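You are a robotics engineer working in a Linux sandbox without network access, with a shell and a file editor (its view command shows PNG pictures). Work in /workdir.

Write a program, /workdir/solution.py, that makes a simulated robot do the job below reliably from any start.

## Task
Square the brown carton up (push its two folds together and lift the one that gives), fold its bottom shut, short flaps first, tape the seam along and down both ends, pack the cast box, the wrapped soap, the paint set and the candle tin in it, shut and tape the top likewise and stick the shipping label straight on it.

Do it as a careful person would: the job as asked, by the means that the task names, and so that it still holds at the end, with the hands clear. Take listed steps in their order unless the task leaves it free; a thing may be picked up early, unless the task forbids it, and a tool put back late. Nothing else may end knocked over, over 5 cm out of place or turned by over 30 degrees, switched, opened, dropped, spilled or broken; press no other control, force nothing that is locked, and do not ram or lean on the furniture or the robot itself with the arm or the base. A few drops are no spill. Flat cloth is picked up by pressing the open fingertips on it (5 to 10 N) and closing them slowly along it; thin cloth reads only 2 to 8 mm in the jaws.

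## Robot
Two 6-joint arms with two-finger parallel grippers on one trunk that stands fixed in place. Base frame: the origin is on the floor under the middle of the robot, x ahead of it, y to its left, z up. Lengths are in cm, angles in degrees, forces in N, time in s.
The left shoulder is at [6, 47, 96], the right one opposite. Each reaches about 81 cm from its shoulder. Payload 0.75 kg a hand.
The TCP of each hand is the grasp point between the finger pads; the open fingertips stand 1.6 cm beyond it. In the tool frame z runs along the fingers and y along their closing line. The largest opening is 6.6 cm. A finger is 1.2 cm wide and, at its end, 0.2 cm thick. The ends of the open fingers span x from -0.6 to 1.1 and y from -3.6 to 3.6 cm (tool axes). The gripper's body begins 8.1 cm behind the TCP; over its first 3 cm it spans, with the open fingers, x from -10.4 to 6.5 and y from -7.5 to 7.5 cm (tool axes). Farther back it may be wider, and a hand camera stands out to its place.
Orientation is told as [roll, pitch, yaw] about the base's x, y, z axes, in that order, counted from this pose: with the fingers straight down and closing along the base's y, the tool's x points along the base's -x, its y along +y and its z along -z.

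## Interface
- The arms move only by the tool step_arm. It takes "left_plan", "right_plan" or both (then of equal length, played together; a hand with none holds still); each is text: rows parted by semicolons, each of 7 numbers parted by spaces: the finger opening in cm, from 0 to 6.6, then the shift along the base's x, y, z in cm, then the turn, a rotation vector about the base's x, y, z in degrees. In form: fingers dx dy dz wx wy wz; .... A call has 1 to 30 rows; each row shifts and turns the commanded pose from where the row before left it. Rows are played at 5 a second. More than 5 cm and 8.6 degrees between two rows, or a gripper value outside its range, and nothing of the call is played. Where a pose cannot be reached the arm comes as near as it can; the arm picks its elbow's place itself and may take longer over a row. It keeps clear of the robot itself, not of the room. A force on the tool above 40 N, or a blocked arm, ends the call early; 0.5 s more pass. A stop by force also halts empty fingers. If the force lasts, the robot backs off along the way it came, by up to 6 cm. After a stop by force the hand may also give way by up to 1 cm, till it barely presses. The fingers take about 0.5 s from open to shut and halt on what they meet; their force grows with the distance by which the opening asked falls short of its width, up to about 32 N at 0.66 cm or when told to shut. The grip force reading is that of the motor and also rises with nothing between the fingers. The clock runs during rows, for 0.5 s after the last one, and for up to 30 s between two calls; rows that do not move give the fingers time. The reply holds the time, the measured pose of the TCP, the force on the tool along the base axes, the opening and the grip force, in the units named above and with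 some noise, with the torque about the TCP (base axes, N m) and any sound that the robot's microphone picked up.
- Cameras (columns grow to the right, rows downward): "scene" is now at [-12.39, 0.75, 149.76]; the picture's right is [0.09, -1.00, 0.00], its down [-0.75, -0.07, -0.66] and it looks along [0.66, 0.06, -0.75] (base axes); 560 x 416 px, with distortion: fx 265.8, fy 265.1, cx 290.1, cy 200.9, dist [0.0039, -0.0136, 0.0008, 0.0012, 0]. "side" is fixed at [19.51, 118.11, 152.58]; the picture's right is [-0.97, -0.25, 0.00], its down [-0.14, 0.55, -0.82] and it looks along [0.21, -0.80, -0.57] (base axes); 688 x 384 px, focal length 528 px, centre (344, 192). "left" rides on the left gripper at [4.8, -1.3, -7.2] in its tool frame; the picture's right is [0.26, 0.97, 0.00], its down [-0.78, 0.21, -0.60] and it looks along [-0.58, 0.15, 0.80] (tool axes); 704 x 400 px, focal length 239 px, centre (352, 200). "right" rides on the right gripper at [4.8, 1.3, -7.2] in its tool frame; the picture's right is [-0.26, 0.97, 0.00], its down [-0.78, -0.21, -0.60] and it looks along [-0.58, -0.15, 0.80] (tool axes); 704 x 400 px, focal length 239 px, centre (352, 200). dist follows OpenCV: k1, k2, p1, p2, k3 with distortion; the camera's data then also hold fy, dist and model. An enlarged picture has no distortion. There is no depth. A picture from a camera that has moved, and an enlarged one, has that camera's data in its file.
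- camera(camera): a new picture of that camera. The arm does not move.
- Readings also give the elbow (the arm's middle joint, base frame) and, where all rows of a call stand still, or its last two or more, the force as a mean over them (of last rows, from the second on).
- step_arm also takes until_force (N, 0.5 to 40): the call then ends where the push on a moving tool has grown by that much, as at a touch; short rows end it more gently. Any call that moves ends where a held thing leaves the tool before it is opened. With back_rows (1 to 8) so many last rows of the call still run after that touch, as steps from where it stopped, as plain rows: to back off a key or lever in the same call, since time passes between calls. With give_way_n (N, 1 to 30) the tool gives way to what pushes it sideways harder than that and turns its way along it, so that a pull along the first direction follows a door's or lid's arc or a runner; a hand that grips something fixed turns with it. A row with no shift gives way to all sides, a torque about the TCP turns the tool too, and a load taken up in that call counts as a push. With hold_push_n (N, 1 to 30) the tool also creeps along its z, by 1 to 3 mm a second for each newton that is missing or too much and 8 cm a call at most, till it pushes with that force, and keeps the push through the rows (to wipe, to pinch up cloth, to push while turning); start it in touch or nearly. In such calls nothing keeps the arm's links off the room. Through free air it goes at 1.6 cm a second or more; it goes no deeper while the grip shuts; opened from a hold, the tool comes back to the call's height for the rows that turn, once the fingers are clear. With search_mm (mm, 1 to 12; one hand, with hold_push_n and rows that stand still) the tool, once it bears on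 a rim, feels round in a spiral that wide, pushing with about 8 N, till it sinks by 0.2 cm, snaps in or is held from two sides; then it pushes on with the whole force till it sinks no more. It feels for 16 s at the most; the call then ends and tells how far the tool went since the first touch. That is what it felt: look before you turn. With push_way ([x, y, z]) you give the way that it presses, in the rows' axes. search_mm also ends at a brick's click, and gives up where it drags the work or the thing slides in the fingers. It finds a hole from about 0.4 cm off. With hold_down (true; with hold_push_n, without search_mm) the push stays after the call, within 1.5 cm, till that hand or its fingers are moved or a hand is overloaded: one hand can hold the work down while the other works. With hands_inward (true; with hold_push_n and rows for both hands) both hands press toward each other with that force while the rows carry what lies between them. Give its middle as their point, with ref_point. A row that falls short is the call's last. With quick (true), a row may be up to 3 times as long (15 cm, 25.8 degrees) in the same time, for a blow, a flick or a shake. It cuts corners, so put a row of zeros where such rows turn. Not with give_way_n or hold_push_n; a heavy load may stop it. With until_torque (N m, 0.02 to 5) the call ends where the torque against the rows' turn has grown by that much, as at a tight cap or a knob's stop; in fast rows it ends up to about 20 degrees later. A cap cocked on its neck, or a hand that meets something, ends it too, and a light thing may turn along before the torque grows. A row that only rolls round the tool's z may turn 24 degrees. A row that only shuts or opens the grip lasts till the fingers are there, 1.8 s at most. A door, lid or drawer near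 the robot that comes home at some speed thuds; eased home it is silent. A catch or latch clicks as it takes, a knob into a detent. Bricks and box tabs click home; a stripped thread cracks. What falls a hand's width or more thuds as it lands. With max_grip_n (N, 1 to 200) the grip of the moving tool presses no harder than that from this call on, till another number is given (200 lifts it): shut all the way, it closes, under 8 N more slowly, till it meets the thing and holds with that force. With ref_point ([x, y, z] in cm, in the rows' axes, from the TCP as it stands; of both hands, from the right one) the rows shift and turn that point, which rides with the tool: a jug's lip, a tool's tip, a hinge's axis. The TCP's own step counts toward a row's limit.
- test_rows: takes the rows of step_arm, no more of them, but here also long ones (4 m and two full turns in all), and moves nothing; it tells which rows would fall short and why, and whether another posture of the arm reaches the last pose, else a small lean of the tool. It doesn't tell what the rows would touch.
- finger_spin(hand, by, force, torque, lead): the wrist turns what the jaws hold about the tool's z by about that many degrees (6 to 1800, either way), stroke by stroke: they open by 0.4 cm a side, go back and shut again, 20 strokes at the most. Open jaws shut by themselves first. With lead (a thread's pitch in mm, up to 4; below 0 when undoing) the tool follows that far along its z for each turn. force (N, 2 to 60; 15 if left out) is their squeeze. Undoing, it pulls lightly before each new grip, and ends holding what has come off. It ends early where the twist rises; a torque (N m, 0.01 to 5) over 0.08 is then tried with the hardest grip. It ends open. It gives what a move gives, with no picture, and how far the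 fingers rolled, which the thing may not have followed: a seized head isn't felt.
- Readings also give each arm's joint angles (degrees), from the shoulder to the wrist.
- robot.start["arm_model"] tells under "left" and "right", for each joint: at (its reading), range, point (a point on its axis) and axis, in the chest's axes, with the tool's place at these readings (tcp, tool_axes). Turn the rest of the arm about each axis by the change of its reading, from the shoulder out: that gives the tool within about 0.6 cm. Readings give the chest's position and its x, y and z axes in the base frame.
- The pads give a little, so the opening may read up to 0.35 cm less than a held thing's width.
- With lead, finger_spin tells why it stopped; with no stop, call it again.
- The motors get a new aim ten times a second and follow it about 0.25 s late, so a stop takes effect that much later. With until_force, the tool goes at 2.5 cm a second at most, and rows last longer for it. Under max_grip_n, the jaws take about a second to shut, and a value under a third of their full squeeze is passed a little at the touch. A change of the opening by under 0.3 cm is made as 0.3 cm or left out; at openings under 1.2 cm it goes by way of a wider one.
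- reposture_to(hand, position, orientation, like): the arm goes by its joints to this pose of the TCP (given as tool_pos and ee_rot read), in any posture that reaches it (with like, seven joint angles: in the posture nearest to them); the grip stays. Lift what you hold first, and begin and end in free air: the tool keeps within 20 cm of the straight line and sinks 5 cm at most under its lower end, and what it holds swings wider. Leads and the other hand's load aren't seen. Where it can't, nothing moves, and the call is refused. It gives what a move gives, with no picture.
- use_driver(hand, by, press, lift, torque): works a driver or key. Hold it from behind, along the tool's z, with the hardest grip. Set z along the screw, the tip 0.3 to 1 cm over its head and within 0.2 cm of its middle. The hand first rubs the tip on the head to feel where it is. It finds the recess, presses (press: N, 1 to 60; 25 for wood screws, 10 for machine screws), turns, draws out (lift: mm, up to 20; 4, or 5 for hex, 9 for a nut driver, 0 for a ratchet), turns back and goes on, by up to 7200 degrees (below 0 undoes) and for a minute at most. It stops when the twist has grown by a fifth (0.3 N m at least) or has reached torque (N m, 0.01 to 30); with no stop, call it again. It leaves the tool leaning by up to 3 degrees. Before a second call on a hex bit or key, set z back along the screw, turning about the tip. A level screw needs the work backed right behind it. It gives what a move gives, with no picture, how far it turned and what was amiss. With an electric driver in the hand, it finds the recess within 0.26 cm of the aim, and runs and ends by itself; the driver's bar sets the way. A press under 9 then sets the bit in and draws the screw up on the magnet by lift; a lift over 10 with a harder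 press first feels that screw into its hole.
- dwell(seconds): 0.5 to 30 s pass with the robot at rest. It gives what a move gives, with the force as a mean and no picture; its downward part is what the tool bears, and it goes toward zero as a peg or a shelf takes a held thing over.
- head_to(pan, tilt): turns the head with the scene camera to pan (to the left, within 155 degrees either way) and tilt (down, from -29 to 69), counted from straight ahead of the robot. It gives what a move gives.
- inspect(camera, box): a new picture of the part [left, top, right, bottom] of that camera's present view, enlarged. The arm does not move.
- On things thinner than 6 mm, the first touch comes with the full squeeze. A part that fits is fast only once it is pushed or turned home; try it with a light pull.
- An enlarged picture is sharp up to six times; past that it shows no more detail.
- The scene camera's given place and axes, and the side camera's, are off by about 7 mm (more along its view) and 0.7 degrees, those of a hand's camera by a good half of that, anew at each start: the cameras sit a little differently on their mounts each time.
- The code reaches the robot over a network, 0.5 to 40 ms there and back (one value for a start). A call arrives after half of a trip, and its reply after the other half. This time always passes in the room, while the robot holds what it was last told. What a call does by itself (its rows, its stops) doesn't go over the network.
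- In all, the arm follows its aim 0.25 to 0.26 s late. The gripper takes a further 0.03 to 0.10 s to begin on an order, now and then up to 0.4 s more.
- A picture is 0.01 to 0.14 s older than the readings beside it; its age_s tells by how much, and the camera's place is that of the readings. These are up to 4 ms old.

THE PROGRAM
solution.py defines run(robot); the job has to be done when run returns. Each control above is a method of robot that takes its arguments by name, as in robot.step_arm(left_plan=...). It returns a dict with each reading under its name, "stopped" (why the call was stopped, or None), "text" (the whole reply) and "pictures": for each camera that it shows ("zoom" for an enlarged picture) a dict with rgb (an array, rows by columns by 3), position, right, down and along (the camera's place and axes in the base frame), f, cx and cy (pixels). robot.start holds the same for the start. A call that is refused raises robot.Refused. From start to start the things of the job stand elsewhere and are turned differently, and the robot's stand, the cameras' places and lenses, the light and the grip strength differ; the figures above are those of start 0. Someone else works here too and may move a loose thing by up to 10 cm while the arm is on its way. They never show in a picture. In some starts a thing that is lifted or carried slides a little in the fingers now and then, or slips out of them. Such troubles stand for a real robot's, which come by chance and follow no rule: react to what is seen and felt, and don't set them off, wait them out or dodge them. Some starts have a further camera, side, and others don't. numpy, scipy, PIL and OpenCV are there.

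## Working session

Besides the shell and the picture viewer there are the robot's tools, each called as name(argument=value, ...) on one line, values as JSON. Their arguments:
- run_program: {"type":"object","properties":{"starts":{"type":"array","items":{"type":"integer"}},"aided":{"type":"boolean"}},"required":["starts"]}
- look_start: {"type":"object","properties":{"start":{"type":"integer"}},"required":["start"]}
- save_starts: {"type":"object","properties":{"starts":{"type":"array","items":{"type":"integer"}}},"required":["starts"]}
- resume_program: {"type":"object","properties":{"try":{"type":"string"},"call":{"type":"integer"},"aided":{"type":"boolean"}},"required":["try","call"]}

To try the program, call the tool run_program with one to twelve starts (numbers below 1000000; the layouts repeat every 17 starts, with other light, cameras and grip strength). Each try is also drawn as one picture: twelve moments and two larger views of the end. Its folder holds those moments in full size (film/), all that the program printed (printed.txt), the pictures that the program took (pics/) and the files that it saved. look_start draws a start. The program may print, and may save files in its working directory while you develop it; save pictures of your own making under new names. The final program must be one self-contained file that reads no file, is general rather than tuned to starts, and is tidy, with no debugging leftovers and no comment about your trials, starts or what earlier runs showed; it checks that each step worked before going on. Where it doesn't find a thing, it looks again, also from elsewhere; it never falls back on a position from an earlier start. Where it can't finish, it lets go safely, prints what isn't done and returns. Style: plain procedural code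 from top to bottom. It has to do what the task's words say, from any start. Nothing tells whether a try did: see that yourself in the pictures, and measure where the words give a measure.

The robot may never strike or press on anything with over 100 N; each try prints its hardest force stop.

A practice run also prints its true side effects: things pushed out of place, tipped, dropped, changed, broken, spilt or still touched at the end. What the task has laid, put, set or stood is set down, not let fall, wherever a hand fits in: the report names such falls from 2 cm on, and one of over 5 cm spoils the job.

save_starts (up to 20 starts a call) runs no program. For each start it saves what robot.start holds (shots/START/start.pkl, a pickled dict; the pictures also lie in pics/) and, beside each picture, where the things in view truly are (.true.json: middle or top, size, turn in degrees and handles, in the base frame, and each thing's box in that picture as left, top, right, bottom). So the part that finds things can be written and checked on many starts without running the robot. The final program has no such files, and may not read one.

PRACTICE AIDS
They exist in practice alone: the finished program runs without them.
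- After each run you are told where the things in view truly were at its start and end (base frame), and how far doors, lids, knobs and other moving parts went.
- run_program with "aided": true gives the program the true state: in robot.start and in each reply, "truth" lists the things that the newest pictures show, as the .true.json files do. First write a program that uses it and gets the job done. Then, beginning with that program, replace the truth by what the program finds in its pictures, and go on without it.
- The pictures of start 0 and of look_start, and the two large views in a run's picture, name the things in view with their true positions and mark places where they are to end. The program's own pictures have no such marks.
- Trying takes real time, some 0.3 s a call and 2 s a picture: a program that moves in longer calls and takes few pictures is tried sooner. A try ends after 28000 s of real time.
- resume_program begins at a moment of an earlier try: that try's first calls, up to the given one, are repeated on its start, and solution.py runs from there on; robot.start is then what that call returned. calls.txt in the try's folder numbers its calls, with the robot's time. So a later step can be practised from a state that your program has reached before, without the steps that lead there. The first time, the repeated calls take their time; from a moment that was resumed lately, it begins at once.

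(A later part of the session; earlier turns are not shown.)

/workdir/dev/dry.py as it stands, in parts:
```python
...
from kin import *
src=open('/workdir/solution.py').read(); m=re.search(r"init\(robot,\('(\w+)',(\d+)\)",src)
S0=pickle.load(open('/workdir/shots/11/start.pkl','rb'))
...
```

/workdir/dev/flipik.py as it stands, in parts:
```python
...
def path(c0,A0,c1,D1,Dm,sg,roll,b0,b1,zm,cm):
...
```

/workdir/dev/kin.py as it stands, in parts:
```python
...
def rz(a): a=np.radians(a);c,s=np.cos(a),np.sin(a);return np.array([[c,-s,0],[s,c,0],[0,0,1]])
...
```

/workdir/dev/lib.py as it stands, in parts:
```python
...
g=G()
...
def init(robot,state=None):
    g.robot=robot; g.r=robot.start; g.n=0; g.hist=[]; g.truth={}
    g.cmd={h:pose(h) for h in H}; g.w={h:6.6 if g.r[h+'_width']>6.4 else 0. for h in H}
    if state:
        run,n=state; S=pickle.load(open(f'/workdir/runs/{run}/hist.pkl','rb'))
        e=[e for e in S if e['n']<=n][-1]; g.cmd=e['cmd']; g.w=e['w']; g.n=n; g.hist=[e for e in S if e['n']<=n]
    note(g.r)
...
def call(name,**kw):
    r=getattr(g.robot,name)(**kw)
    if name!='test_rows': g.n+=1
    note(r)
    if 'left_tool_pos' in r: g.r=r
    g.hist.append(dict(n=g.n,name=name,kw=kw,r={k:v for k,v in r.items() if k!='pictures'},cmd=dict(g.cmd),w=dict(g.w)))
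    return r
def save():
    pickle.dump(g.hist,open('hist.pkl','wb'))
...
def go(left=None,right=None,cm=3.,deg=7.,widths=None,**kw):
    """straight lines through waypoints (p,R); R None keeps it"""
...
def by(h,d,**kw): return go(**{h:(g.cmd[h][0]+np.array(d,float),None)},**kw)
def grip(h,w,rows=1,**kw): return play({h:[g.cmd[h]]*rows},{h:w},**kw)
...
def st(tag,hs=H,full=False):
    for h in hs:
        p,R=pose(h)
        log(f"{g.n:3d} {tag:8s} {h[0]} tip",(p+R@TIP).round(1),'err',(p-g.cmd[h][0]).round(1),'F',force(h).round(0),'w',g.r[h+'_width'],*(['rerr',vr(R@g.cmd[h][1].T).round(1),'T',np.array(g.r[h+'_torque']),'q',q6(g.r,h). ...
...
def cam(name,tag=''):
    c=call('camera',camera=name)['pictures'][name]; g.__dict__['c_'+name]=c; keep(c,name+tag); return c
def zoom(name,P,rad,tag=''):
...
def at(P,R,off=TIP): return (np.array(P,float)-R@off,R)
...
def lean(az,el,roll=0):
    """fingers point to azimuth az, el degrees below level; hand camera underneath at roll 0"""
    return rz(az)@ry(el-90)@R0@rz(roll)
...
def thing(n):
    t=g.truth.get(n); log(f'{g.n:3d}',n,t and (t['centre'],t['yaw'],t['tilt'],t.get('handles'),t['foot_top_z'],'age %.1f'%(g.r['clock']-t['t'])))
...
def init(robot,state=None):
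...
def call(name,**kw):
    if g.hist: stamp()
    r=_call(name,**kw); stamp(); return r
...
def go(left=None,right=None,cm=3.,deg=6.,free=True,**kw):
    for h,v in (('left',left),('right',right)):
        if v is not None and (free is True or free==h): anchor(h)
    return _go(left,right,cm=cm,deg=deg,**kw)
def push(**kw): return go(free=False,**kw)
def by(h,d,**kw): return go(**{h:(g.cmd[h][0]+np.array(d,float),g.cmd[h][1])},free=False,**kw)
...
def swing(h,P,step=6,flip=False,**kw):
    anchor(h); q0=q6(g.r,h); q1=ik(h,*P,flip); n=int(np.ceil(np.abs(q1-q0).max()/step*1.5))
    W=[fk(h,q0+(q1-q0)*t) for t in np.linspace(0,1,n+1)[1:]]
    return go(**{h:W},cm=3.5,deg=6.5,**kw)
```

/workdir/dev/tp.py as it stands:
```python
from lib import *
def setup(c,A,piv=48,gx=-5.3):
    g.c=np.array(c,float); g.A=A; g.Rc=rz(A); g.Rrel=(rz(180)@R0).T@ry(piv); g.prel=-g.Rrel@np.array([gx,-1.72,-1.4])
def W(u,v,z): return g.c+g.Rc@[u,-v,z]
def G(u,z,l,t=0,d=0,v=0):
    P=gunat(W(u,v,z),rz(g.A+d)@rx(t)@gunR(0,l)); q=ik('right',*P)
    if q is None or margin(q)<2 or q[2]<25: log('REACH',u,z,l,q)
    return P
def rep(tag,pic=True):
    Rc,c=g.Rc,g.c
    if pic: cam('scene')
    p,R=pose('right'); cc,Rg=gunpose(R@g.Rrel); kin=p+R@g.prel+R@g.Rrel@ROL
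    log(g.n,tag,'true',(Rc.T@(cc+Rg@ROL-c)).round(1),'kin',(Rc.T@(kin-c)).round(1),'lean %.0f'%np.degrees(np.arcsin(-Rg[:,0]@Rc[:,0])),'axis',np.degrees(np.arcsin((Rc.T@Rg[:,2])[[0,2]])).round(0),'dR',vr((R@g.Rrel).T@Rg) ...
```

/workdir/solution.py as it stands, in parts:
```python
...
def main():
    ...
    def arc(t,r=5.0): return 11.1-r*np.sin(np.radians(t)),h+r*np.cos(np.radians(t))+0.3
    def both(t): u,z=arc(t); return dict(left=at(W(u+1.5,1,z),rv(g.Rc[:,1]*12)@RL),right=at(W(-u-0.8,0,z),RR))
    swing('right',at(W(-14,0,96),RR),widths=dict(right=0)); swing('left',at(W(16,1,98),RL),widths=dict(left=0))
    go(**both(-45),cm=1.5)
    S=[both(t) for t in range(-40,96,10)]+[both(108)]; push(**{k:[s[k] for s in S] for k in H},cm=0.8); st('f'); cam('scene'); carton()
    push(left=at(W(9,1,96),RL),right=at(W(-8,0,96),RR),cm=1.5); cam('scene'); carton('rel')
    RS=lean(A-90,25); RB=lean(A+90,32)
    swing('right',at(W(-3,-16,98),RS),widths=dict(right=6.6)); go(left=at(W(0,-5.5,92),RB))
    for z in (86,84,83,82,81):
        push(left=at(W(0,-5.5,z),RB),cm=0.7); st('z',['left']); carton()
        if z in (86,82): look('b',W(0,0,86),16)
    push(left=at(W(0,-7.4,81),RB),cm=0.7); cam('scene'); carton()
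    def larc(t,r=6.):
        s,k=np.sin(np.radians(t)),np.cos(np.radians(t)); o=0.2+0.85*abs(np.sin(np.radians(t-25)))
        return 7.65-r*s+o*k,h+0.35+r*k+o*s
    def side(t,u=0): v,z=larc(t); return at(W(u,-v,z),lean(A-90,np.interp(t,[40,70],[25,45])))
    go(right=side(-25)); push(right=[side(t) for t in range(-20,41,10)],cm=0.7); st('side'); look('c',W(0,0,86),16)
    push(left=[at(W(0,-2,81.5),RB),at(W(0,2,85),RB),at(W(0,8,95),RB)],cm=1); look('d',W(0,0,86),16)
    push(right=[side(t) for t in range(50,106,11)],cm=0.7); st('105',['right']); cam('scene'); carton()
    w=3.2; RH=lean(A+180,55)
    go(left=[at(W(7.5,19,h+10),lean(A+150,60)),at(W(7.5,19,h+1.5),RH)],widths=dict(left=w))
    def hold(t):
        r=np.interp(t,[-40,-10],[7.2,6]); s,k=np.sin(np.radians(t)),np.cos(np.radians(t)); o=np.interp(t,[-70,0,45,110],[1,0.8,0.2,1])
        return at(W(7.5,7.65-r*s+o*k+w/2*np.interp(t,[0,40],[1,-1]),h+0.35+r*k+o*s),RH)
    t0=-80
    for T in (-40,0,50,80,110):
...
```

resume_program(try="053_start11", call=361, aided=true)

```text
start 11: the program ran to its end; ended at 666 s after 39 calls; force stops 1, the hardest at 40 N; side effects: order carton is still touched; order carton back top is still touched; picture: runs/056_start11/film.png
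truly, at the start (base frame, cm): brown carton middle [36.7, 6.3, 74.2], turned -86.0 degrees; cast box middle [25.5, 25.1, 75.5], turned -113.0 degrees; brown carton inside top [32.5, 6.0, 81.8], turned -86.0 degrees; wrapped soap middle [35.7, 46.4, 75.3], turned -97.0 degrees; paint set middle [23.5, -31.2, 75.6], turned -77.0 degrees; candle tin middle [42.9, 34.3, 75.8], turned 36.0 degrees; shipping label middle [55.2, 29.6, 81.5], turned -72.0 degrees; brown carton back bottom flap middle [29.2, -9.3, 75.1], turned to 0.0 degrees (shut 90.0, open 0.0); brown carton front bottom flap middle [28.1, 5.6, 74.2], turned to 0.0 degrees (shut 90.0, open 0.0); brown carton left bottom flap middle [28.2, 9.2, 74.8], turned to 0.0 degrees (shut 90.0, open 0.0); brown carton back wall middle [37.8, -8.6, 75.1], turned to 178.0 degrees (shut 90.0, open 0.0); brown carton left wall middle [36.4, 9.8, 74.8], turned to 2.0 degrees (shut 90.0, open 0.0); brown carton right bottom flap middle [29.9, -12.8, 74.4], turned to -0.0 degrees (shut 90.0, open 0.0); brown carton right wall middle [38.1, -12.2, 74.4], turned to 2.0 degrees (shut 90.0, open 0.0); label feeder middle [57.6, 30.4, 77.7], turned -72.0 degrees; brown carton left top flap middle [44.6, 10.5, 74.8], turned to 0.0 degrees (shut 90.0, open 0.0)
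truly, at the end (base frame, cm): brown carton middle [37.0, -5.2, 79.0], turned 167.0 degrees; cast box middle [24.8, 27.5, 75.5], turned -108.0 degrees; wrapped soap middle [36.1, 3.4, 76.0], turned -101.0 degrees; paint set middle [23.5, -31.2, 75.6], turned -77.0 degrees; candle tin middle [40.7, 2.1, 77.5], turned 80.0 degrees; shipping label middle [55.2, 29.6, 81.5], turned -72.0 degrees; brown carton front top flap middle [37.1, -5.0, 87.6], turned to 2.0 degrees (shut 90.0, open 0.0); brown carton back top flap middle [40.6, 9.8, 87.6], turned to 0.3 degrees (shut 90.0, open 0.0); brown carton right top flap middle [30.9, 4.2, 85.7], turned to 52.3 degrees (shut 90.0, open 0.0); brown carton front bottom flap middle [37.9, -1.5, 74.2], turned to 90.3 degrees (shut 90.0, open 0.0); brown carton right wall middle [27.9, 4.9, 79.0], turned to 89.9 degrees (shut 90.0, open 0.0); brown carton back wall middle [40.6, 9.8, 79.0], turned to 90.1 degrees (shut 90.0, open 0.0); brown carton left top flap middle [46.8, 0.4, 85.8], turned to 51.5 degrees (shut 90.0, open 0.0); brown carton right bottom flap middle [31.6, 4.0, 74.6], turned to 90.0 degrees (shut 90.0, open 0.0); brown carton left bottom flap middle [46.0, 0.6, 74.8], turned to 94.3 degrees (shut 90.0, open 0.0); brown carton left wall middle [49.7, -0.3, 79.0], turned to 89.9 degrees (shut 90.0, open 0.0)
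truly, parts that move: brown carton back bottom flap turns from 90 (shut) to 0 (open) degrees: 0 at the start, 0 to 90.6 on the way, 90.4 at the end; brown carton front bottom flap turns from 90 (shut) to 0 (open) degrees: 0 at the start, 0 to 90.7 on the way, 90.3 at the end; brown carton left bottom flap turns from 90 (shut) to 0 (open) degrees: 0 at the start, 0 to 95.3 on the way, 94.3 at the end; brown carton back wall turns from 90 (shut) to 0 (open) degrees: 178 at the start, 90.1 to 178 on the way, 90.1 at the end; brown carton left wall turns from 90 (shut) to 0 (open) degrees: 2 at the start, 2 to 89.9 on the way, 89.9 at the end; brown carton right bottom flap turns from 90 (shut) to 0 (open) degrees: -0 at the start, -0 to 94.6 on the way, 90 at the end; brown carton right wall turns from 90 (shut) to 0 (open) degrees: 2 at the start, 2 to 89.9 on the way, 89.9 at the end; brown carton left top flap turns from 90 (shut) to 0 (open) degrees: 0 at the start, -1.3 to 103.1 on the way, 51.5 at the end
```

```bash
cd /workdir; ./show 4 400 Z
```

```text
runs/056_start11
365 f        l tip [28.7  0.6 82.6] err [-0.1 -0.1  0.4] F [ 2. -5.  6.] w 0.0
365 f        r tip [41.7 -6.6 82.7] err [-0.3 -0.1  0.5] F [0. 1. 7.] w 0.0
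366          lbf=95 rbf=94 ftf=0 ktf=-61 ltf=103 rtf=104 kw=90 lw=90 rw=90 | body ([31.6, -10.1, 79.0], 154.0, 90)
368 rel      lbf=95 rbf=93 ftf=0 ktf=-61 ltf=52 rtf=52 kw=90 lw=90 rw=90 | body ([31.5, -10.0, 79.0], 154.0, 90)
373 z        l tip [32.7 -8.1 85.6] err [-0.5  0.4 -0.4] F [ 1. -2.  2.] w 0.0
373          fbf=91 kbf=90 lbf=95 ftf=0 ktf=-61 ltf=52 rtf=52 kw=90 lw=90 | body ([31.5, -10.0, 79.0], 154.0, 90)
376 b        fbf=91 kbf=90 lbf=95 ftf=0 ktf=-61 ltf=52 rtf=52 kw=90 lw=90 | body ([31.5, -10.0, 79.0], 154.0, 90)
377 z        l tip [32.7 -8.1 83.9] err [-0.5  0.4 -0.1] F [2. 0. 4.] w 0.0
377          fbf=91 kbf=90 lbf=95 rbf=93 ftf=0 ltf=56 rtf=54 kw=90 lw=90 | body ([31.5, -10.0, 79.0], 154.0, 90)
378 z        l tip [32.6 -8.  82.8] err [-0.6  0.4 -0.2] F [-4.  6.  5.] w 0.0
378          fbf=91 kbf=90 lbf=95 rbf=93 ftf=0 ltf=65 rtf=64 kw=90 lw=90 | body ([31.5, -10.0, 79.0], 154.0, 90)
379 z        l tip [32.8 -8.2 82.2] err [-0.4  0.2  0.1] F [-3.  5.  6.] w 0.0
379          fbf=91 kbf=90 lbf=95 rbf=93 ftf=0 ltf=71 rtf=71 kw=90 lw=90 | body ([31.5, -10.0, 79.0], 154.0, 90)
381 b        fbf=91 kbf=90 lbf=95 rbf=93 ftf=0 ltf=71 rtf=71 kw=90 lw=90 | body ([31.5, -10.0, 79.0], 154.0, 90)
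382 z        l tip [32.8 -8.3 81.2] err [-0.4  0.2  0.2] F [-4.  6.  6.] w 0.0
382          fbf=91 kbf=90 lbf=95 rbf=93 ftf=0 ltf=79 rtf=78 kw=90 lw=90 | body ([31.5, -10.0, 79.0], 154.0, 90)
384          fbf=91 kbf=90 lbf=95 rbf=92 ftf=0 ltf=79 rtf=79 kw=90 lw=90 | body ([31.5, -10.1, 79.0], 154.0, 90)
386 side     l tip [33.2 -9.4 81. ] err [0.8 0.8 0. ] F [ 0. 14.  9.] w 0.0
386 side     r tip [33.7 -7.7 88.1] err [-0.1 -0.5 -0.5] F [-11. -20.   6.] w 6.61
388 c        fbf=90 kbf=90 lbf=95 rbf=92 ftf=15 ltf=80 rtf=80 kw=90 lw=90 | body ([32.3, -8.8, 79.2], 152.0, 91)
391 d        fbf=90 lbf=95 ftf=2 ktf=-61 ltf=52 rtf=52 kw=90 lw=90 rw=90 | body ([33.7, -4.7, 79.0], 153.0, 90)
392 105      r tip [34.8 -4.8 83.4] err [-0.1  0.1  0.2] F [-2. -3.  7.] w 6.61
393          fbf=90 kbf=90 lbf=95 rbf=91 ftf=2 ktf=-60 ltf=52 rtf=52 lw=90 | body ([33.8, -4.5, 79.0], 153.0, 90)
395 t-40     l tip [34.7 13.3 89.1] err [-0.2  0.3  0.4] F [ 1.  2. -5.] w 3.18
396          fbf=90 lbf=95 ftf=2 ktf=-21 ltf=52 rtf=52 kw=90 lw=90 rw=90 | body ([33.8, -4.5, 79.0], 153.0, 90)
397 t0       l tip [33.6 10.4 90.1] err [0.7 1.5 0.3] F [-2. 20.  3.] w 3.36
398          fbf=90 lbf=95 ftf=2 ktf=4 ltf=52 rtf=52 kw=90 lw=90 rw=90 | body ([33.8, -4.5, 79.0], 153.0, 90)
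   ! 399 stopped in row 6 (left hand): the force on the tool passed its limit at 40 N (th 
399 t50      l tip [34.1  9.4 89.7] err [0. 0. 0.] F [ 2. -3. -1.] w 3.67
400          fbf=90 lbf=94 rbf=90 ftf=2 ktf=0 ltf=52 rtf=52 kw=90 rw=90 | body ([37.0, -5.2, 79.0], 167.0, 90)
400 666.1 s camera
13:16
```

View /workdir/v/a.png

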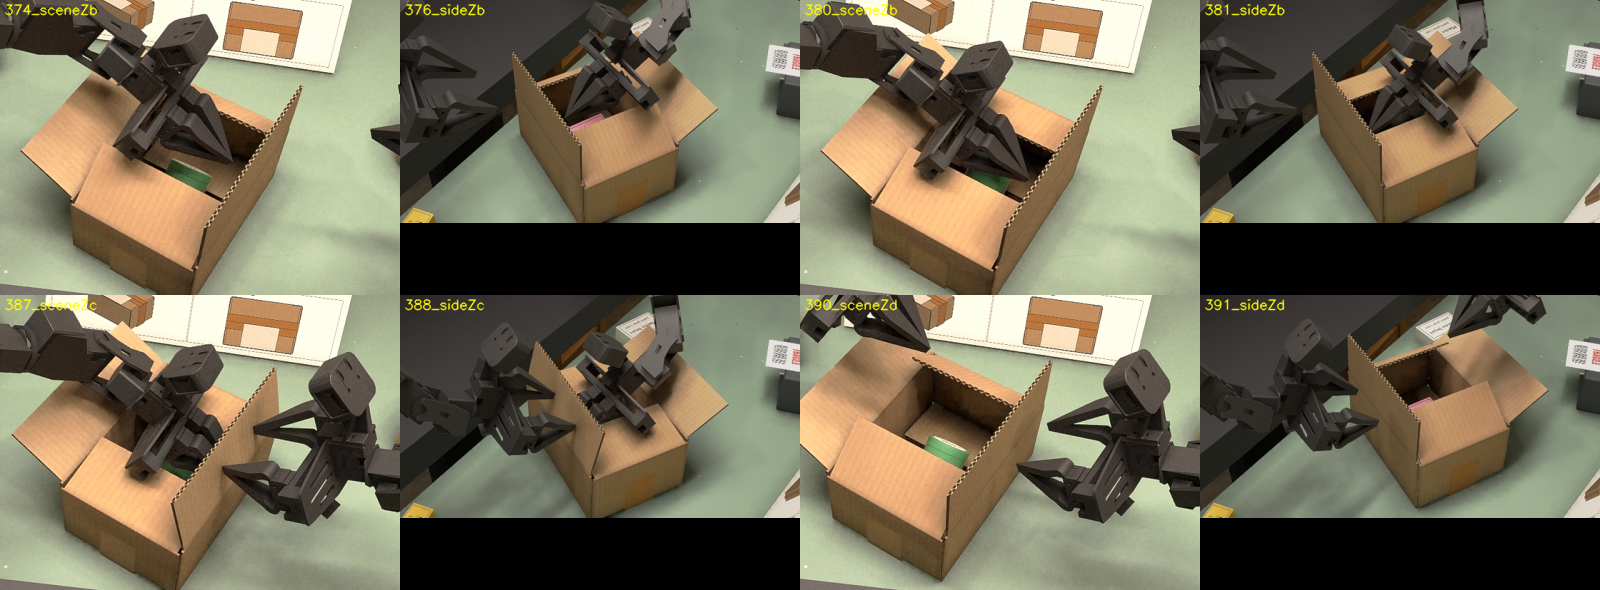

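```bash
cd /workdir; python3 - <<'E'
s=open('solution.py').read()
s=s.replace("for z in (86,84,83,82,81):","for z in (81,79.7,78.9):").replace("if z in (86,82): look","if z<79: look").replace("W(0,-7.4,81)","W(0,-7.6,78.9)").replace("[at(W(0,-2,81.5),RB),at(W(0,2,85),RB)","[at(W(0,-5.5,80.5),RB),at(W(0,-2,84),RB),at(W(0,2,87),RB)")
open('solution.py','w').write(s)
E
python3 dev/dry.py
```

```text
dry ok
```

resume_program(try="053_start11", call=361, aided=true)

```text
start 11: the program ran to its end; ended at 666 s after 35 calls; force stops 1, the hardest at 40 N; side effects: order carton is still touched; order carton back top is still touched; picture: runs/057_start11/film.png
truly, at the start (base frame, cm): brown carton middle [36.7, 6.3, 74.2], turned -86.0 degrees; cast box middle [25.5, 25.1, 75.5], turned -113.0 degrees; brown carton inside top [32.5, 6.0, 81.8], turned -86.0 degrees; wrapped soap middle [35.7, 46.4, 75.3], turned -97.0 degrees; paint set middle [23.5, -31.2, 75.6], turned -77.0 degrees; candle tin middle [42.9, 34.3, 75.8], turned 36.0 degrees; shipping label middle [55.2, 29.6, 81.5], turned -72.0 degrees; brown carton back bottom flap middle [29.2, -9.3, 75.1], turned to 0.0 degrees (shut 90.0, open 0.0); brown carton front bottom flap middle [28.1, 5.6, 74.2], turned to 0.0 degrees (shut 90.0, open 0.0); brown carton left bottom flap middle [28.2, 9.2, 74.8], turned to 0.0 degrees (shut 90.0, open 0.0); brown carton back wall middle [37.8, -8.6, 75.1], turned to 178.0 degrees (shut 90.0, open 0.0); brown carton left wall middle [36.4, 9.8, 74.8], turned to 2.0 degrees (shut 90.0, open 0.0); brown carton right bottom flap middle [29.9, -12.8, 74.4], turned to -0.0 degrees (shut 90.0, open 0.0); brown carton right wall middle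 [38.1, -12.2, 74.4], turned to 2.0 degrees (shut 90.0, open 0.0); label feeder middle [57.6, 30.4, 77.7], turned -72.0 degrees; brown carton left top flap middle [44.6, 10.5, 74.8], turned to 0.0 degrees (shut 90.0, open 0.0)
truly, at the end (base frame, cm): brown carton middle [38.3, -6.6, 79.0], turned 167.0 degrees; cast box middle [24.8, 27.5, 75.5], turned -108.0 degrees; wrapped soap middle [37.4, 2.0, 76.1], turned -101.0 degrees; paint set middle [23.5, -31.2, 75.6], turned -77.0 degrees; candle tin middle [42.0, 0.6, 77.7], turned 84.0 degrees; shipping label middle [55.2, 29.6, 81.5], turned -72.0 degrees; brown carton front top flap middle [38.5, -5.8, 87.5], turned to 15.9 degrees (shut 90.0, open 0.0); brown carton right top flap middle [32.8, 2.4, 84.2], turned to 80.2 degrees (shut 90.0, open 0.0); brown carton back top flap middle [41.5, 7.1, 87.8], turned to 16.8 degrees (shut 90.0, open 0.0); brown carton front bottom flap middle [39.2, -2.8, 74.3], turned to 90.3 degrees (shut 90.0, open 0.0); brown carton right wall middle [29.2, 3.4, 79.2], turned to 89.9 degrees (shut 90.0, open 0.0); brown carton right bottom flap middle [32.9, 2.6, 74.7], turned to 90.0 degrees (shut 90.0, open 0.0); brown carton left top flap middle [47.3, -1.0, 84.2], turned to 80.2 degrees (shut 90.0, open 0.0); brown carton back wall middle [41.8, 8.3, 79.3], turned to 90.1 degrees (shut 90.0, open 0.0); brown carton left bottom flap middle [47.3, -0.8, 75.1], turned to 95.3 degrees (shut 90.0, open 0.0); brown carton left wall middle [51.0, -1.7, 79.2], turned to 89.9 degrees (shut 90.0, open 0.0)
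truly, parts that move: brown carton back bottom flap turns from 90 (shut) to 0 (open) degrees: 0 at the start, 0 to 90.6 on the way, 90.4 at the end; brown carton front bottom flap turns from 90 (shut) to 0 (open) degrees: 0 at the start, 0 to 90.7 on the way, 90.3 at the end; brown carton left bottom flap turns from 90 (shut) to 0 (open) degrees: 0 at the start, 0 to 95.3 on the way, 95.3 at the end; brown carton back wall turns from 90 (shut) to 0 (open) degrees: 178 at the start, 90.1 to 178 on the way, 90.1 at the end; brown carton left wall turns from 90 (shut) to 0 (open) degrees: 2 at the start, 2 to 89.9 on the way, 89.9 at the end; brown carton right bottom flap turns from 90 (shut) to 0 (open) degrees: -0 at the start, -0 to 94.6 on the way, 90 at the end; brown carton right wall turns from 90 (shut) to 0 (open) degrees: 2 at the start, 2 to 89.9 on the way, 89.9 at the end; brown carton left top flap turns from 90 (shut) to 0 (open) degrees: 0 at the start, -1.3 to 104 on the way, 80.2 at the end
```

```bash
cd /workdir; ./show 4 400 Z
```

```text
runs/057_start11
365 f        l tip [28.8  0.6 82.6] err [-0.1 -0.1  0.5] F [ 2. -4.  5.] w 0.0
365 f        r tip [41.6 -6.7 82.6] err [-0.4 -0.2  0.4] F [-0.  0.  7.] w 0.0
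366          lbf=95 rbf=94 ftf=0 ktf=-61 ltf=104 rtf=104 kw=90 lw=90 rw=90 | body ([31.6, -10.1, 79.0], 154.0, 90)
368 rel      lbf=95 rbf=93 ftf=0 ktf=-61 ltf=52 rtf=52 kw=90 lw=90 rw=90 | body ([31.6, -10.1, 79.0], 154.0, 90)
373 z        l tip [32.8 -8.2 81.3] err [-0.4  0.3  0.3] F [-4.  5.  6.] w 0.0
373          fbf=91 kbf=90 lbf=95 rbf=93 ftf=0 ltf=78 rtf=77 kw=90 lw=90 | body ([31.6, -10.1, 79.0], 154.0, 90)
374 z        l tip [32.9 -8.2 80.1] err [-0.3  0.3  0.4] F [-4.  7.  6.] w 0.0
374          fbf=91 kbf=90 lbf=95 rbf=93 ftf=0 ltf=86 rtf=86 kw=90 lw=90 | body ([31.6, -10.1, 79.0], 154.0, 90)
375 z        l tip [33.  -8.3 79.8] err [-0.3  0.2  0.9] F [-4.  6.  8.] w 0.0
375          fbf=91 kbf=90 lbf=95 rbf=93 ftf=0 ltf=90 rtf=90 kw=90 lw=90 | body ([31.6, -10.1, 79.0], 154.0, 90)
378 b        fbf=91 kbf=90 lbf=95 rbf=93 ftf=0 ltf=90 rtf=90 kw=90 lw=90 | body ([31.6, -10.1, 79.0], 154.0, 90)
380          fbf=91 kbf=90 lbf=95 rbf=92 ftf=0 ltf=91 rtf=92 kw=90 lw=90 | body ([31.0, -11.5, 79.0], 154.0, 90)
382 side     l tip [ 32.5 -10.1  79.6] err [0.2 0.3 0.7] F [-2.  6.  6.] w 0.0
382 side     r tip [33.7 -7.3 88.4] err [-0.  -0.1 -0.2] F [ -7. -11.   4.] w 6.61
384 c        fbf=90 kbf=90 lbf=95 rbf=92 ftf=48 ltf=91 rtf=92 kw=90 lw=90 | body ([31.2, -11.5, 79.0], 154.0, 90)
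387 d        fbf=90 lbf=95 ftf=18 ktf=-61 ltf=82 rtf=80 kw=90 lw=90 rw=90 | body ([33.0, -7.2, 79.0], 155.0, 90)
388 105      r tip [34.8 -4.9 83.5] err [-0.1  0.1  0.3] F [-0. -2.  7.] w 6.61
389          fbf=90 kbf=90 lbf=95 rbf=91 ftf=18 ktf=-60 ltf=82 rtf=80 lw=90 | body ([33.7, -4.5, 79.0], 152.0, 90)
391 t-40     l tip [34.7 13.1 89.2] err [-0.2  0.1  0.5] F [ 1.  3. -4.] w 3.22
392          fbf=90 lbf=95 rbf=90 ftf=18 ktf=-29 ltf=82 rtf=80 kw=90 rw=90 | body ([36.7, -5.9, 79.0], 161.0, 90)
393 t0       l tip [32.9  9.1 90.3] err [-0.1  0.3  0.5] F [-2.  8.  0.] w 3.22
394          fbf=90 lbf=95 rbf=90 ftf=18 ktf=6 ltf=82 rtf=80 kw=90 rw=90 | body ([36.7, -5.7, 79.0], 162.0, 90)
   ! 395 stopped in row 11 (left hand): the force on the tool passed its limit at 40 N (t 
395 t50      l tip [33.1  6.2 90.3] err [0. 0. 0.] F [2. 0. 1.] w 3.71
396          fbf=90 lbf=95 rbf=90 ftf=16 ktf=17 ltf=80 rtf=80 kw=90 rw=90 | body ([38.3, -6.6, 79.0], 167.0, 89)
396 666.3 s camera
13:20
```

View /workdir/v/a.png

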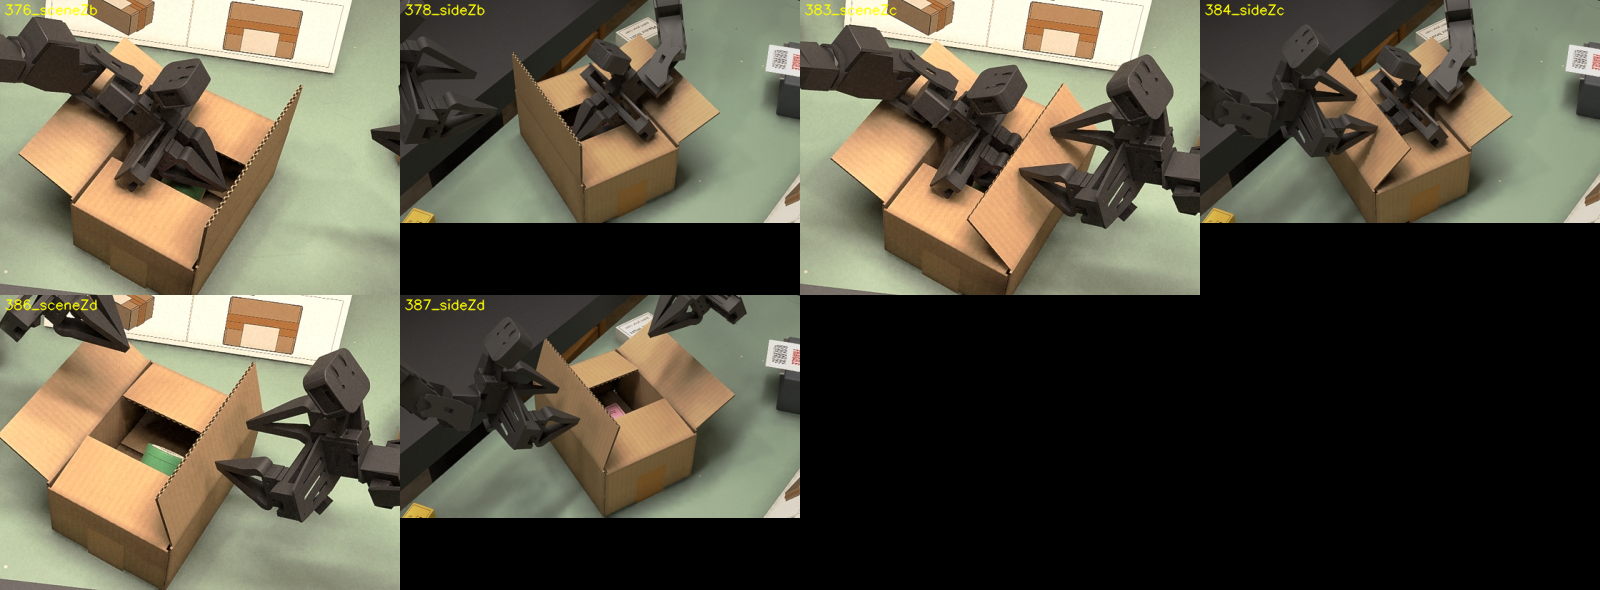

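```bash
cd /workdir
python3 - <<'E'
import json
T=json.load(open('/workdir/shots/11/pics/000_scene.true.json'))
T=T if isinstance(T,list) else T.get('things',T)
for t in T:
    if 'label' in t['name'] or 'inside' in t['name'] or 'tin' in t['name']: print(t)
E
ls pics v | head -60; ls runs/00[1-9]*/my | head -40
```

```text
{'name': 'brown carton inside', 'top': [32.5, 6.0, 81.8], 'size': [20.8, 13.8], 'yaw': -86.0}
{'name': 'candle tin', 'centre': [42.9, 34.3, 75.8], 'size': [5.4, 5.4, 3.7], 'yaw': 36.0, 'tilt': 0, 'foot_top_z': [74.0, 77.7], 'box': [199, 168, 218, 186]}
{'name': 'shipping label', 'centre': [55.2, 29.6, 81.5], 'size': [7.6, 11.4, 0.0], 'yaw': -72.0, 'tilt': 0, 'foot_top_z': [81.4, 81.6], 'box': [216, 128, 241, 154]}
{'name': 'label feeder', 'centre': [57.6, 30.4, 77.7], 'size': [12.0, 11.8, 7.5], 'yaw': -72.0, 'tilt': 0, 'foot_top_z': [74.0, 81.5], 'box': [210, 123, 249, 163]}
pics:

v:
a.png
b.png
layouts.png
runs/005_start5/my:
003_sceneZo.pkl
003_sceneZo.png
005_sceneZo.pkl
005_sceneZo.png
007_sceneZs.pkl
007_sceneZs.png
008_right.pkl
008_right.png
011_sceneZo.pkl
011_sceneZo.png
013_sceneZo.pkl
013_sceneZo.png
015_sceneZs.pkl
015_sceneZs.png
016_right.pkl
016_right.png

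runs/006_start5/my:
021_sceneZtouch.pkl
021_sceneZtouch.png
022_sideZtouch.pkl
022_sideZtouch.png
030_sceneZin.pkl
030_sceneZin.png
031_sideZin.pkl
031_sideZin.png

runs/007_start5/my:
032_scene.pkl
032_scene.png
039_sceneZa20.pkl
039_sceneZa20.png
040_side.pkl
040_side.png
041_sideZa20.pkl
041_sideZa20.png
042_scene.pkl
042_scene.png
046_sceneZa60.pkl
```

```bash
cd /workdir; cat > solution.py <<'E'
import sys; sys.path.insert(0,'/workdir/dev')
from tp import *
def run(robot):
    init(robot)
    try: main()
    finally: save()
def main():
    t=g.truth['shipping label']; C=np.array(t['centre']); az=t['yaw']+90; d=rz(az)@[1,0,0]; E=C-5.7*d
    zoom('scene',C,12,'a'); zoom('side',C,12,'a')
    R=lean(az,22,90); O=np.array([0.25,0,1.6])
    go(right=([30,-30,104],None)); swing('left',at(E-4*d+[0,0,12],R),widths=dict(left=3.5))
    go(left=at(E-3*d+[0,0,0.3],R),cm=1.5); cam('left','Z')
    go(left=at(E+1.5*d+[0,0,0.1],R),cm=0.7); st('in',['left'],1); zoom('side',E,8,'b'); zoom('scene',E,8,'b')
    grip('left',0,2); st('g',['left']); thing('shipping label')
    by('left',-2*d+[0,0,1],cm=0.5); cam('scene'); thing('shipping label'); thing('label feeder'); st('p',['left'])
    by('left',-8*d+[0,0,3],cm=0.7); zoom('side',E,12,'c'); thing('shipping label'); thing('label feeder'); st('p',['left'])
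    by('left',-3*d+[0,0,12],cm=1.5); zoom('side',E+[-8,0,12],14,'d'); thing('shipping label'); cam('left','Z')
    R2=lean(-10,42,90)
    go(left=at([32,6,95],R2)); zoom('side',[34,6,90],14,'e'); thing('shipping label'); zoom('scene',[34,6,90],14,'e'); st('h',['left'],1)
E
python3 dev/dry.py
```

```text
Traceback (most recent call last):
  File "/workdir/dev/dry.py", line 31, in <module>
    runpy.run_path('/workdir/solution.py')['run'](F()); os.system("grep -i -E 'reach|no ik' log.txt | head -5"); print('dry ok')
    ~~~~~~~~~~~~~~~~~~~~~~~~~~~~~~~~~~~~~~~~~~~~~^^^^^
  File "/workdir/solution.py", line 5, in run
    try: main()
         ~~~~^^
  File "/workdir/solution.py", line 8, in main
    t=g.truth['shipping label']; C=np.array(t['centre']); az=t['yaw']+90; d=rz(az)@[1,0,0]; E=C-5.7*d
      ~~~~~~~^^^^^^^^^^^^^^^^^^
KeyError: 'shipping label'
```

run_program(starts=[11], aided=true)

```text
start 11: the program ran to its end; ended at 22 s after 20 calls; force stops 0; side effects: order label is still touched; picture: runs/058_start11/film.png
truly, at the start (base frame, cm): brown carton middle [36.7, 6.3, 74.2], turned -86.0 degrees; cast box middle [25.5, 25.1, 75.5], turned -113.0 degrees; brown carton inside top [32.5, 6.0, 81.8], turned -86.0 degrees; wrapped soap middle [35.7, 46.4, 75.3], turned -97.0 degrees; paint set middle [23.5, -31.2, 75.6], turned -77.0 degrees; candle tin middle [42.9, 34.3, 75.8], turned 36.0 degrees; shipping label middle [55.2, 29.6, 81.5], turned -72.0 degrees; brown carton back bottom flap middle [29.2, -9.3, 75.1], turned to 0.0 degrees (shut 90.0, open 0.0); brown carton front bottom flap middle [28.1, 5.6, 74.2], turned to 0.0 degrees (shut 90.0, open 0.0); brown carton left bottom flap middle [28.2, 9.2, 74.8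], turned to 0.0 degrees (shut 90.0, open 0.0); brown carton back wall middle [37.8, -8.6, 75.1], turned to 178.0 degrees (shut 90.0, open 0.0); brown carton left wall middle [36.4, 9.8, 74.8], turned to 2.0 degrees (shut 90.0, open 0.0); brown carton right bottom flap middle [29.9, -12.8, 74.4], turned to -0.0 degrees (shut 90.0, open 0.0); brown carton right wall middle [38.1, -12.2, 74.4], turned to 2.0 degrees (shut 90.0, open 0.0); label feeder middle [57.6, 30.4, 77.7], turned -72.0 degrees; brown carton left top flap middle [44.6, 10.5, 74.8], turned to 0.0 degrees (shut 90.0, open 0.0)
truly, at the end (base frame, cm): brown carton middle [36.7, 6.3, 74.2], turned -86.0 degrees; cast box middle [25.5, 25.1, 75.5], turned -113.0 degrees; brown carton inside top [32.5, 6.0, 81.8], turned -86.0 degrees; wrapped soap middle [35.7, 46.4, 75.3], turned -97.0 degrees; paint set middle [23.5, -31.2, 75.6], turned -77.0 degrees; candle tin middle [42.9, 34.3, 75.8], turned 36.0 degrees; shipping label middle [33.7, 4.7, 91.1], turned -100.0 degrees; brown carton left bottom flap middle [28.2, 9.2, 74.8], turned to 0.0 degrees (shut 90.0, open 0.0); brown carton front bottom flap middle [28.1, 5.6, 74.2], turned to 0.0 degrees (shut 90.0, open 0.0); brown carton left wall middle [36.4, 9.8, 74.8], turned to 2.0 degrees (shut 90.0, open 0.0); brown carton left top flap middle [44.6, 10.5, 74.8], turned to 0.0 degrees (shut 90.0, open 0.0); brown carton front top flap middle [45.3, 7.0, 74.2], turned to 0.0 degrees (shut 90.0, open 0.0); brown carton back bottom flap middle [29.2, -9.3, 75.1], turned to 0.0 degrees (shut 90.0, open 0.0); brown carton back wall middle [37.8, -8.6, 75.1], turned to 178.0 degrees (shut 90.0, open 0.0); brown carton right bottom flap middle [29.9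, -12.8, 74.4], turned to -0.0 degrees (shut 90.0, open 0.0); brown carton right wall middle [38.1, -12.2, 74.4], turned to 2.0 degrees (shut 90.0, open 0.0)
truly, parts that move: brown carton back bottom flap turns from 90 (shut) to 0 (open) degrees: 0 at the start, 0 to 0 on the way, 0 at the end; brown carton front bottom flap turns from 90 (shut) to 0 (open) degrees: 0 at the start, 0 to 0 on the way, 0 at the end; brown carton left bottom flap turns from 90 (shut) to 0 (open) degrees: 0 at the start, 0 to 0 on the way, 0 at the end; brown carton back wall turns from 90 (shut) to 0 (open) degrees: 178 at the start, 178 to 178 on the way, 178 at the end; brown carton left wall turns from 90 (shut) to 0 (open) degrees: 2 at the start, 2 to 2 on the way, 2 at the end; brown carton right bottom flap turns from 90 (shut) to 0 (open) degrees: -0 at the start, -0 to -0 on the way, -0 at the end; brown carton right wall turns from 90 (shut) to 0 (open) degrees: 2 at the start, 2 to 2 on the way, 2 at the end; brown carton left top flap turns from 90 (shut) to 0 (open) degrees: 0 at the start, 0 to 0 on the way, 0 at the end
```

```bash
cd /workdir; ./show 4 440 Z
```

```text
runs/058_start11
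  7 in       l tip [51.2 28.4 81.5] err [-0.   0.1 -0.1] F [-4.  3.  4.] w 3.5 rerr [-0.  -0.5  0. ] T [ 0.05 -0.16  0.13] q [  44.   37.  116. -106.   58.   63.]
 10 g        l tip [51.4 28.4 82.3] err [0.2 0.1 0.6] F [-16.   6.  18.] w 0.21
 10 shipping label ([55.2, 29.6, 81.9], -72.0, 0, None, [81.5, 82.3], 'age 0.0')
 12 shipping label ([52.9, 28.7, 82.6], -72.0, 26, None, [81.1, 84.2], 'age 0.0')
 12 label feeder ([57.6, 30.3, 77.7], -72.0, 0, None, [74.0, 81.5], 'age 0.0')
 12 p        l tip [49.3 27.6 82.4] err [-0.  -0.  -0.2] F [ 3. -4. -4.] w 0.0
 14 shipping label ([45.0, 25.9, 82.7], -72.0, 35, None, [79.6, 85.7], 'age 0.0')
 14 label feeder ([57.6, 30.3, 77.7], -72.0, 0, None, [74.0, 81.5], 'age 0.0')
 14 p        l tip [41.8 25.1 85.5] err [ 0.1 -0.1 -0.1] F [ 2. -3. -4.] w 0.03
 16 shipping label ([42.1, 24.3, 94.5], -73.0, 37, None, [91.3, 97.7], 'age 0.0')
 19 shipping label ([33.7, 4.7, 91.1], -100.0, 54, None, [86.4, 95.7], 'age 0.0')
 20 h        l tip [31.9  6.2 94.8] err [-0.1  0.2 -0.2] F [-1.  6.  1.] w 0.03 rerr [ 0.4 -0.1  0.9] T [ 0.1  -0.09  0.09] q [ 75.  15. 103. -57.  55.   8.]
20 22.4 s inspect
13:25
```

View /workdir/v/a.png

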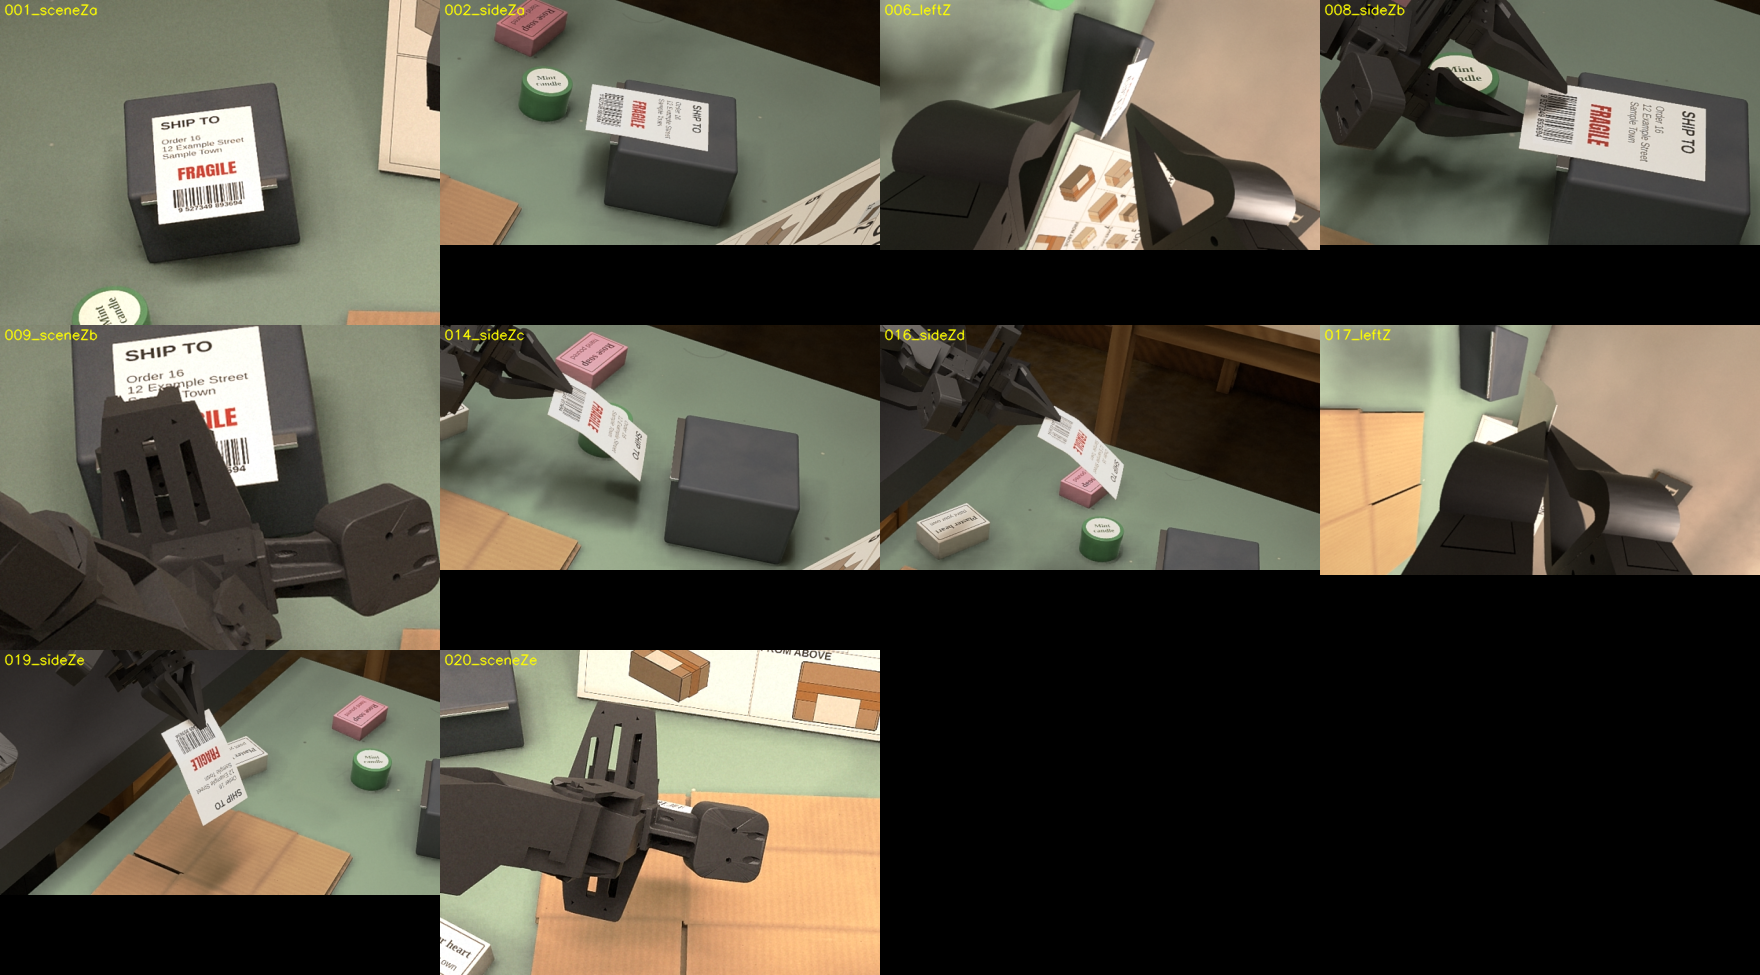

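```bash
cd /workdir; cat > solution.py <<'E'
import sys; sys.path.insert(0,'/workdir/dev')
from tp import *
def run(robot):
    init(robot,('058_start11',20))
    try: main()
    finally: save()
def main():
    az=-86; d=rz(az)@[1,0,0]; F=np.array([46.3,-11,75.3]); R=lean(az,42,90); L=9.9
    def P(a): return at(F-d*L*np.cos(np.radians(a))+[0,0,L*np.sin(np.radians(a))],R)
    go(left=(P(54)[0]+[0,0,4],R)); Z=F-5*d
    def lk(t): zoom('side',Z,9,t); zoom('scene',Z,9,t); thing('shipping label'); st(t,['left'])
    go(left=P(54),cm=1); lk('a')
    push(left=[P(a) for a in (45,35,25)],cm=0.7); lk('b')
    push(left=[P(a) for a in (18,12)],cm=0.7); lk('c')
    RR=lean(60,60); swing('right',at(F-2*d+[0,0,8],RR),widths=dict(right=3)); go(right=at(F-2*d+[0,0,1],RR)); push(right=at(F-2*d+[0,0,-0.8],RR),cm=0.4); st('pr',['right']); thing('shipping label')
    push(left=(g.cmd['left'][0]+[0,0,0.4],R),widths=dict(left=1.5)); call('dwell',seconds=0.5); by('left',-4*d,cm=0.5); lk('d')
    by('left',-3*d+[0,0,10]); by('right',[0,0,10],cm=1.5); go(right=([30,-30,104],None),left=([30,25,104],None)); lk('e')
E
python3 dev/dry.py
```

```text
BAD 0 left [45.3 -2.7 84.5] [  42.   46.   74.   59.   37. -176.]
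BAD 0 left [45.3 -2.4 84.1] [  42.   46.   75.   60.   36. -178.]
BAD 0 left [45.3 -2.  83.5] [  42.   46.   76.   62.   36. -179.]
BAD 0 left [45.2 -1.6 82.8] [ 41.  46.  77.  63.  36. 179.]
BAD 0 left [45.  -1.1 81.4] [ 41.  47.  78.  64.  36. 177.]
BAD 0 left [44.9 -0.8 80.5] [ 41.  48.  78.  65.  35. 176.]
BAD 0 left [33.8 20.1 99.9] [ 24.  -7. 123.  56.  52. 176.]
BAD 0 left [ 32.5  21.7 101.1] [ 22. -11. 125.  55.  55. 177.]
BAD 0 left [ 31.1  23.3 102.4] [ 20. -16. 127.  53.  58. 179.]
BAD 0 left [ 29.8  24.9 103.6] [ 18. -20. 128.  52.  62. 180.]
dry ok
```

resume_program(try="058_start11", call=20, aided=true)

```text
start 11: the program ran to its end; ended at 46 s after 25 calls; force stops 0; side effects: none; picture: runs/059_start11/film.png
truly, at the start (base frame, cm): brown carton middle [36.7, 6.3, 74.2], turned -86.0 degrees; cast box middle [25.5, 25.1, 75.5], turned -113.0 degrees; brown carton inside top [32.5, 6.0, 81.8], turned -86.0 degrees; wrapped soap middle [35.7, 46.4, 75.3], turned -97.0 degrees; paint set middle [23.5, -31.2, 75.6], turned -77.0 degrees; candle tin middle [42.9, 34.3, 75.8], turned 36.0 degrees; shipping label middle [55.2, 29.6, 81.5], turned -72.0 degrees; brown carton back bottom flap middle [29.2, -9.3, 75.1], turned to 0.0 degrees (shut 90.0, open 0.0); brown carton front bottom flap middle [28.1, 5.6, 74.2], turned to 0.0 degrees (shut 90.0, open 0.0); brown carton left bottom flap middle [28.2, 9.2, 74.8], turned to 0.0 degrees (shut 90.0, open 0.0); brown carton back wall middle [37.8, -8.6, 75.1], turned to 178.0 degrees (shut 90.0, open 0.0); brown carton left wall middle [36.4, 9.8, 74.8], turned to 2.0 degrees (shut 90.0, open 0.0); brown carton right bottom flap middle [29.9, -12.8, 74.4], turned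 to -0.0 degrees (shut 90.0, open 0.0); brown carton right wall middle [38.1, -12.2, 74.4], turned to 2.0 degrees (shut 90.0, open 0.0); label feeder middle [57.6, 30.4, 77.7], turned -72.0 degrees; brown carton left top flap middle [44.6, 10.5, 74.8], turned to 0.0 degrees (shut 90.0, open 0.0)
truly, at the end (base frame, cm): brown carton middle [36.5, 6.5, 74.2], turned -84.0 degrees; cast box middle [25.5, 25.1, 75.5], turned -113.0 degrees; brown carton inside top [32.3, 6.1, 81.8], turned -84.0 degrees; wrapped soap middle [35.7, 46.4, 75.3], turned -97.0 degrees; paint set middle [23.5, -31.2, 75.6], turned -77.0 degrees; candle tin middle [42.9, 34.3, 75.8], turned 36.0 degrees; shipping label middle [45.0, -3.3, 75.3], turned -179.0 degrees; red tape gun middle [44.0, -37.9, 76.9], turned 16.0 degrees; brown carton left bottom flap middle [27.9, 9.2, 74.8], turned to 0.0 degrees (shut 90.0, open 0.0); brown carton left wall middle [36.1, 10.0, 74.8], turned to 2.0 degrees (shut 90.0, open 0.0); brown carton right bottom flap middle [30.1, -12.7, 74.4], turned to 0.0 degrees (shut 90.0, open 0.0); brown carton right wall middle [38.3, -11.9, 74.4], turned to 2.0 degrees (shut 90.0, open 0.0); brown carton back bottom flap middle [29.3, -9.2, 75.1], turned to 0.0 degrees (shut 90.0, open 0.0); brown carton left top flap middle [44.3, 10.8, 74.8], turned to 0.0 degrees (shut 90.0, open 0.0); brown carton front bottom flap middle [27.9, 5.7, 74.2], turned to 0.0 degrees (shut 90.0, open 0.0); brown carton back wall middle [37.9, -8.4, 75.1], turned to 178.0 degrees (shut 90.0, open 0.0)
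truly, parts that move: brown carton back bottom flap turns from 90 (shut) to 0 (open) degrees: 0 at the start, 0 to 0 on the way, 0 at the end; brown carton front bottom flap turns from 90 (shut) to 0 (open) degrees: 0 at the start, 0 to 0 on the way, 0 at the end; brown carton left bottom flap turns from 90 (shut) to 0 (open) degrees: 0 at the start, 0 to 0 on the way, 0 at the end; brown carton back wall turns from 90 (shut) to 0 (open) degrees: 178 at the start, 178 to 178 on the way, 178 at the end; brown carton left wall turns from 90 (shut) to 0 (open) degrees: 2 at the start, 2 to 2 on the way, 2 at the end; brown carton right bottom flap turns from 90 (shut) to 0 (open) degrees: -0 at the start, -0 to -0 on the way, 0 at the end; brown carton right wall turns from 90 (shut) to 0 (open) degrees: 2 at the start, 2 to 2 on the way, 2 at the end; brown carton left top flap turns from 90 (shut) to 0 (open) degrees: 0 at the start, 0 to 0 on the way, 0 at the end
```

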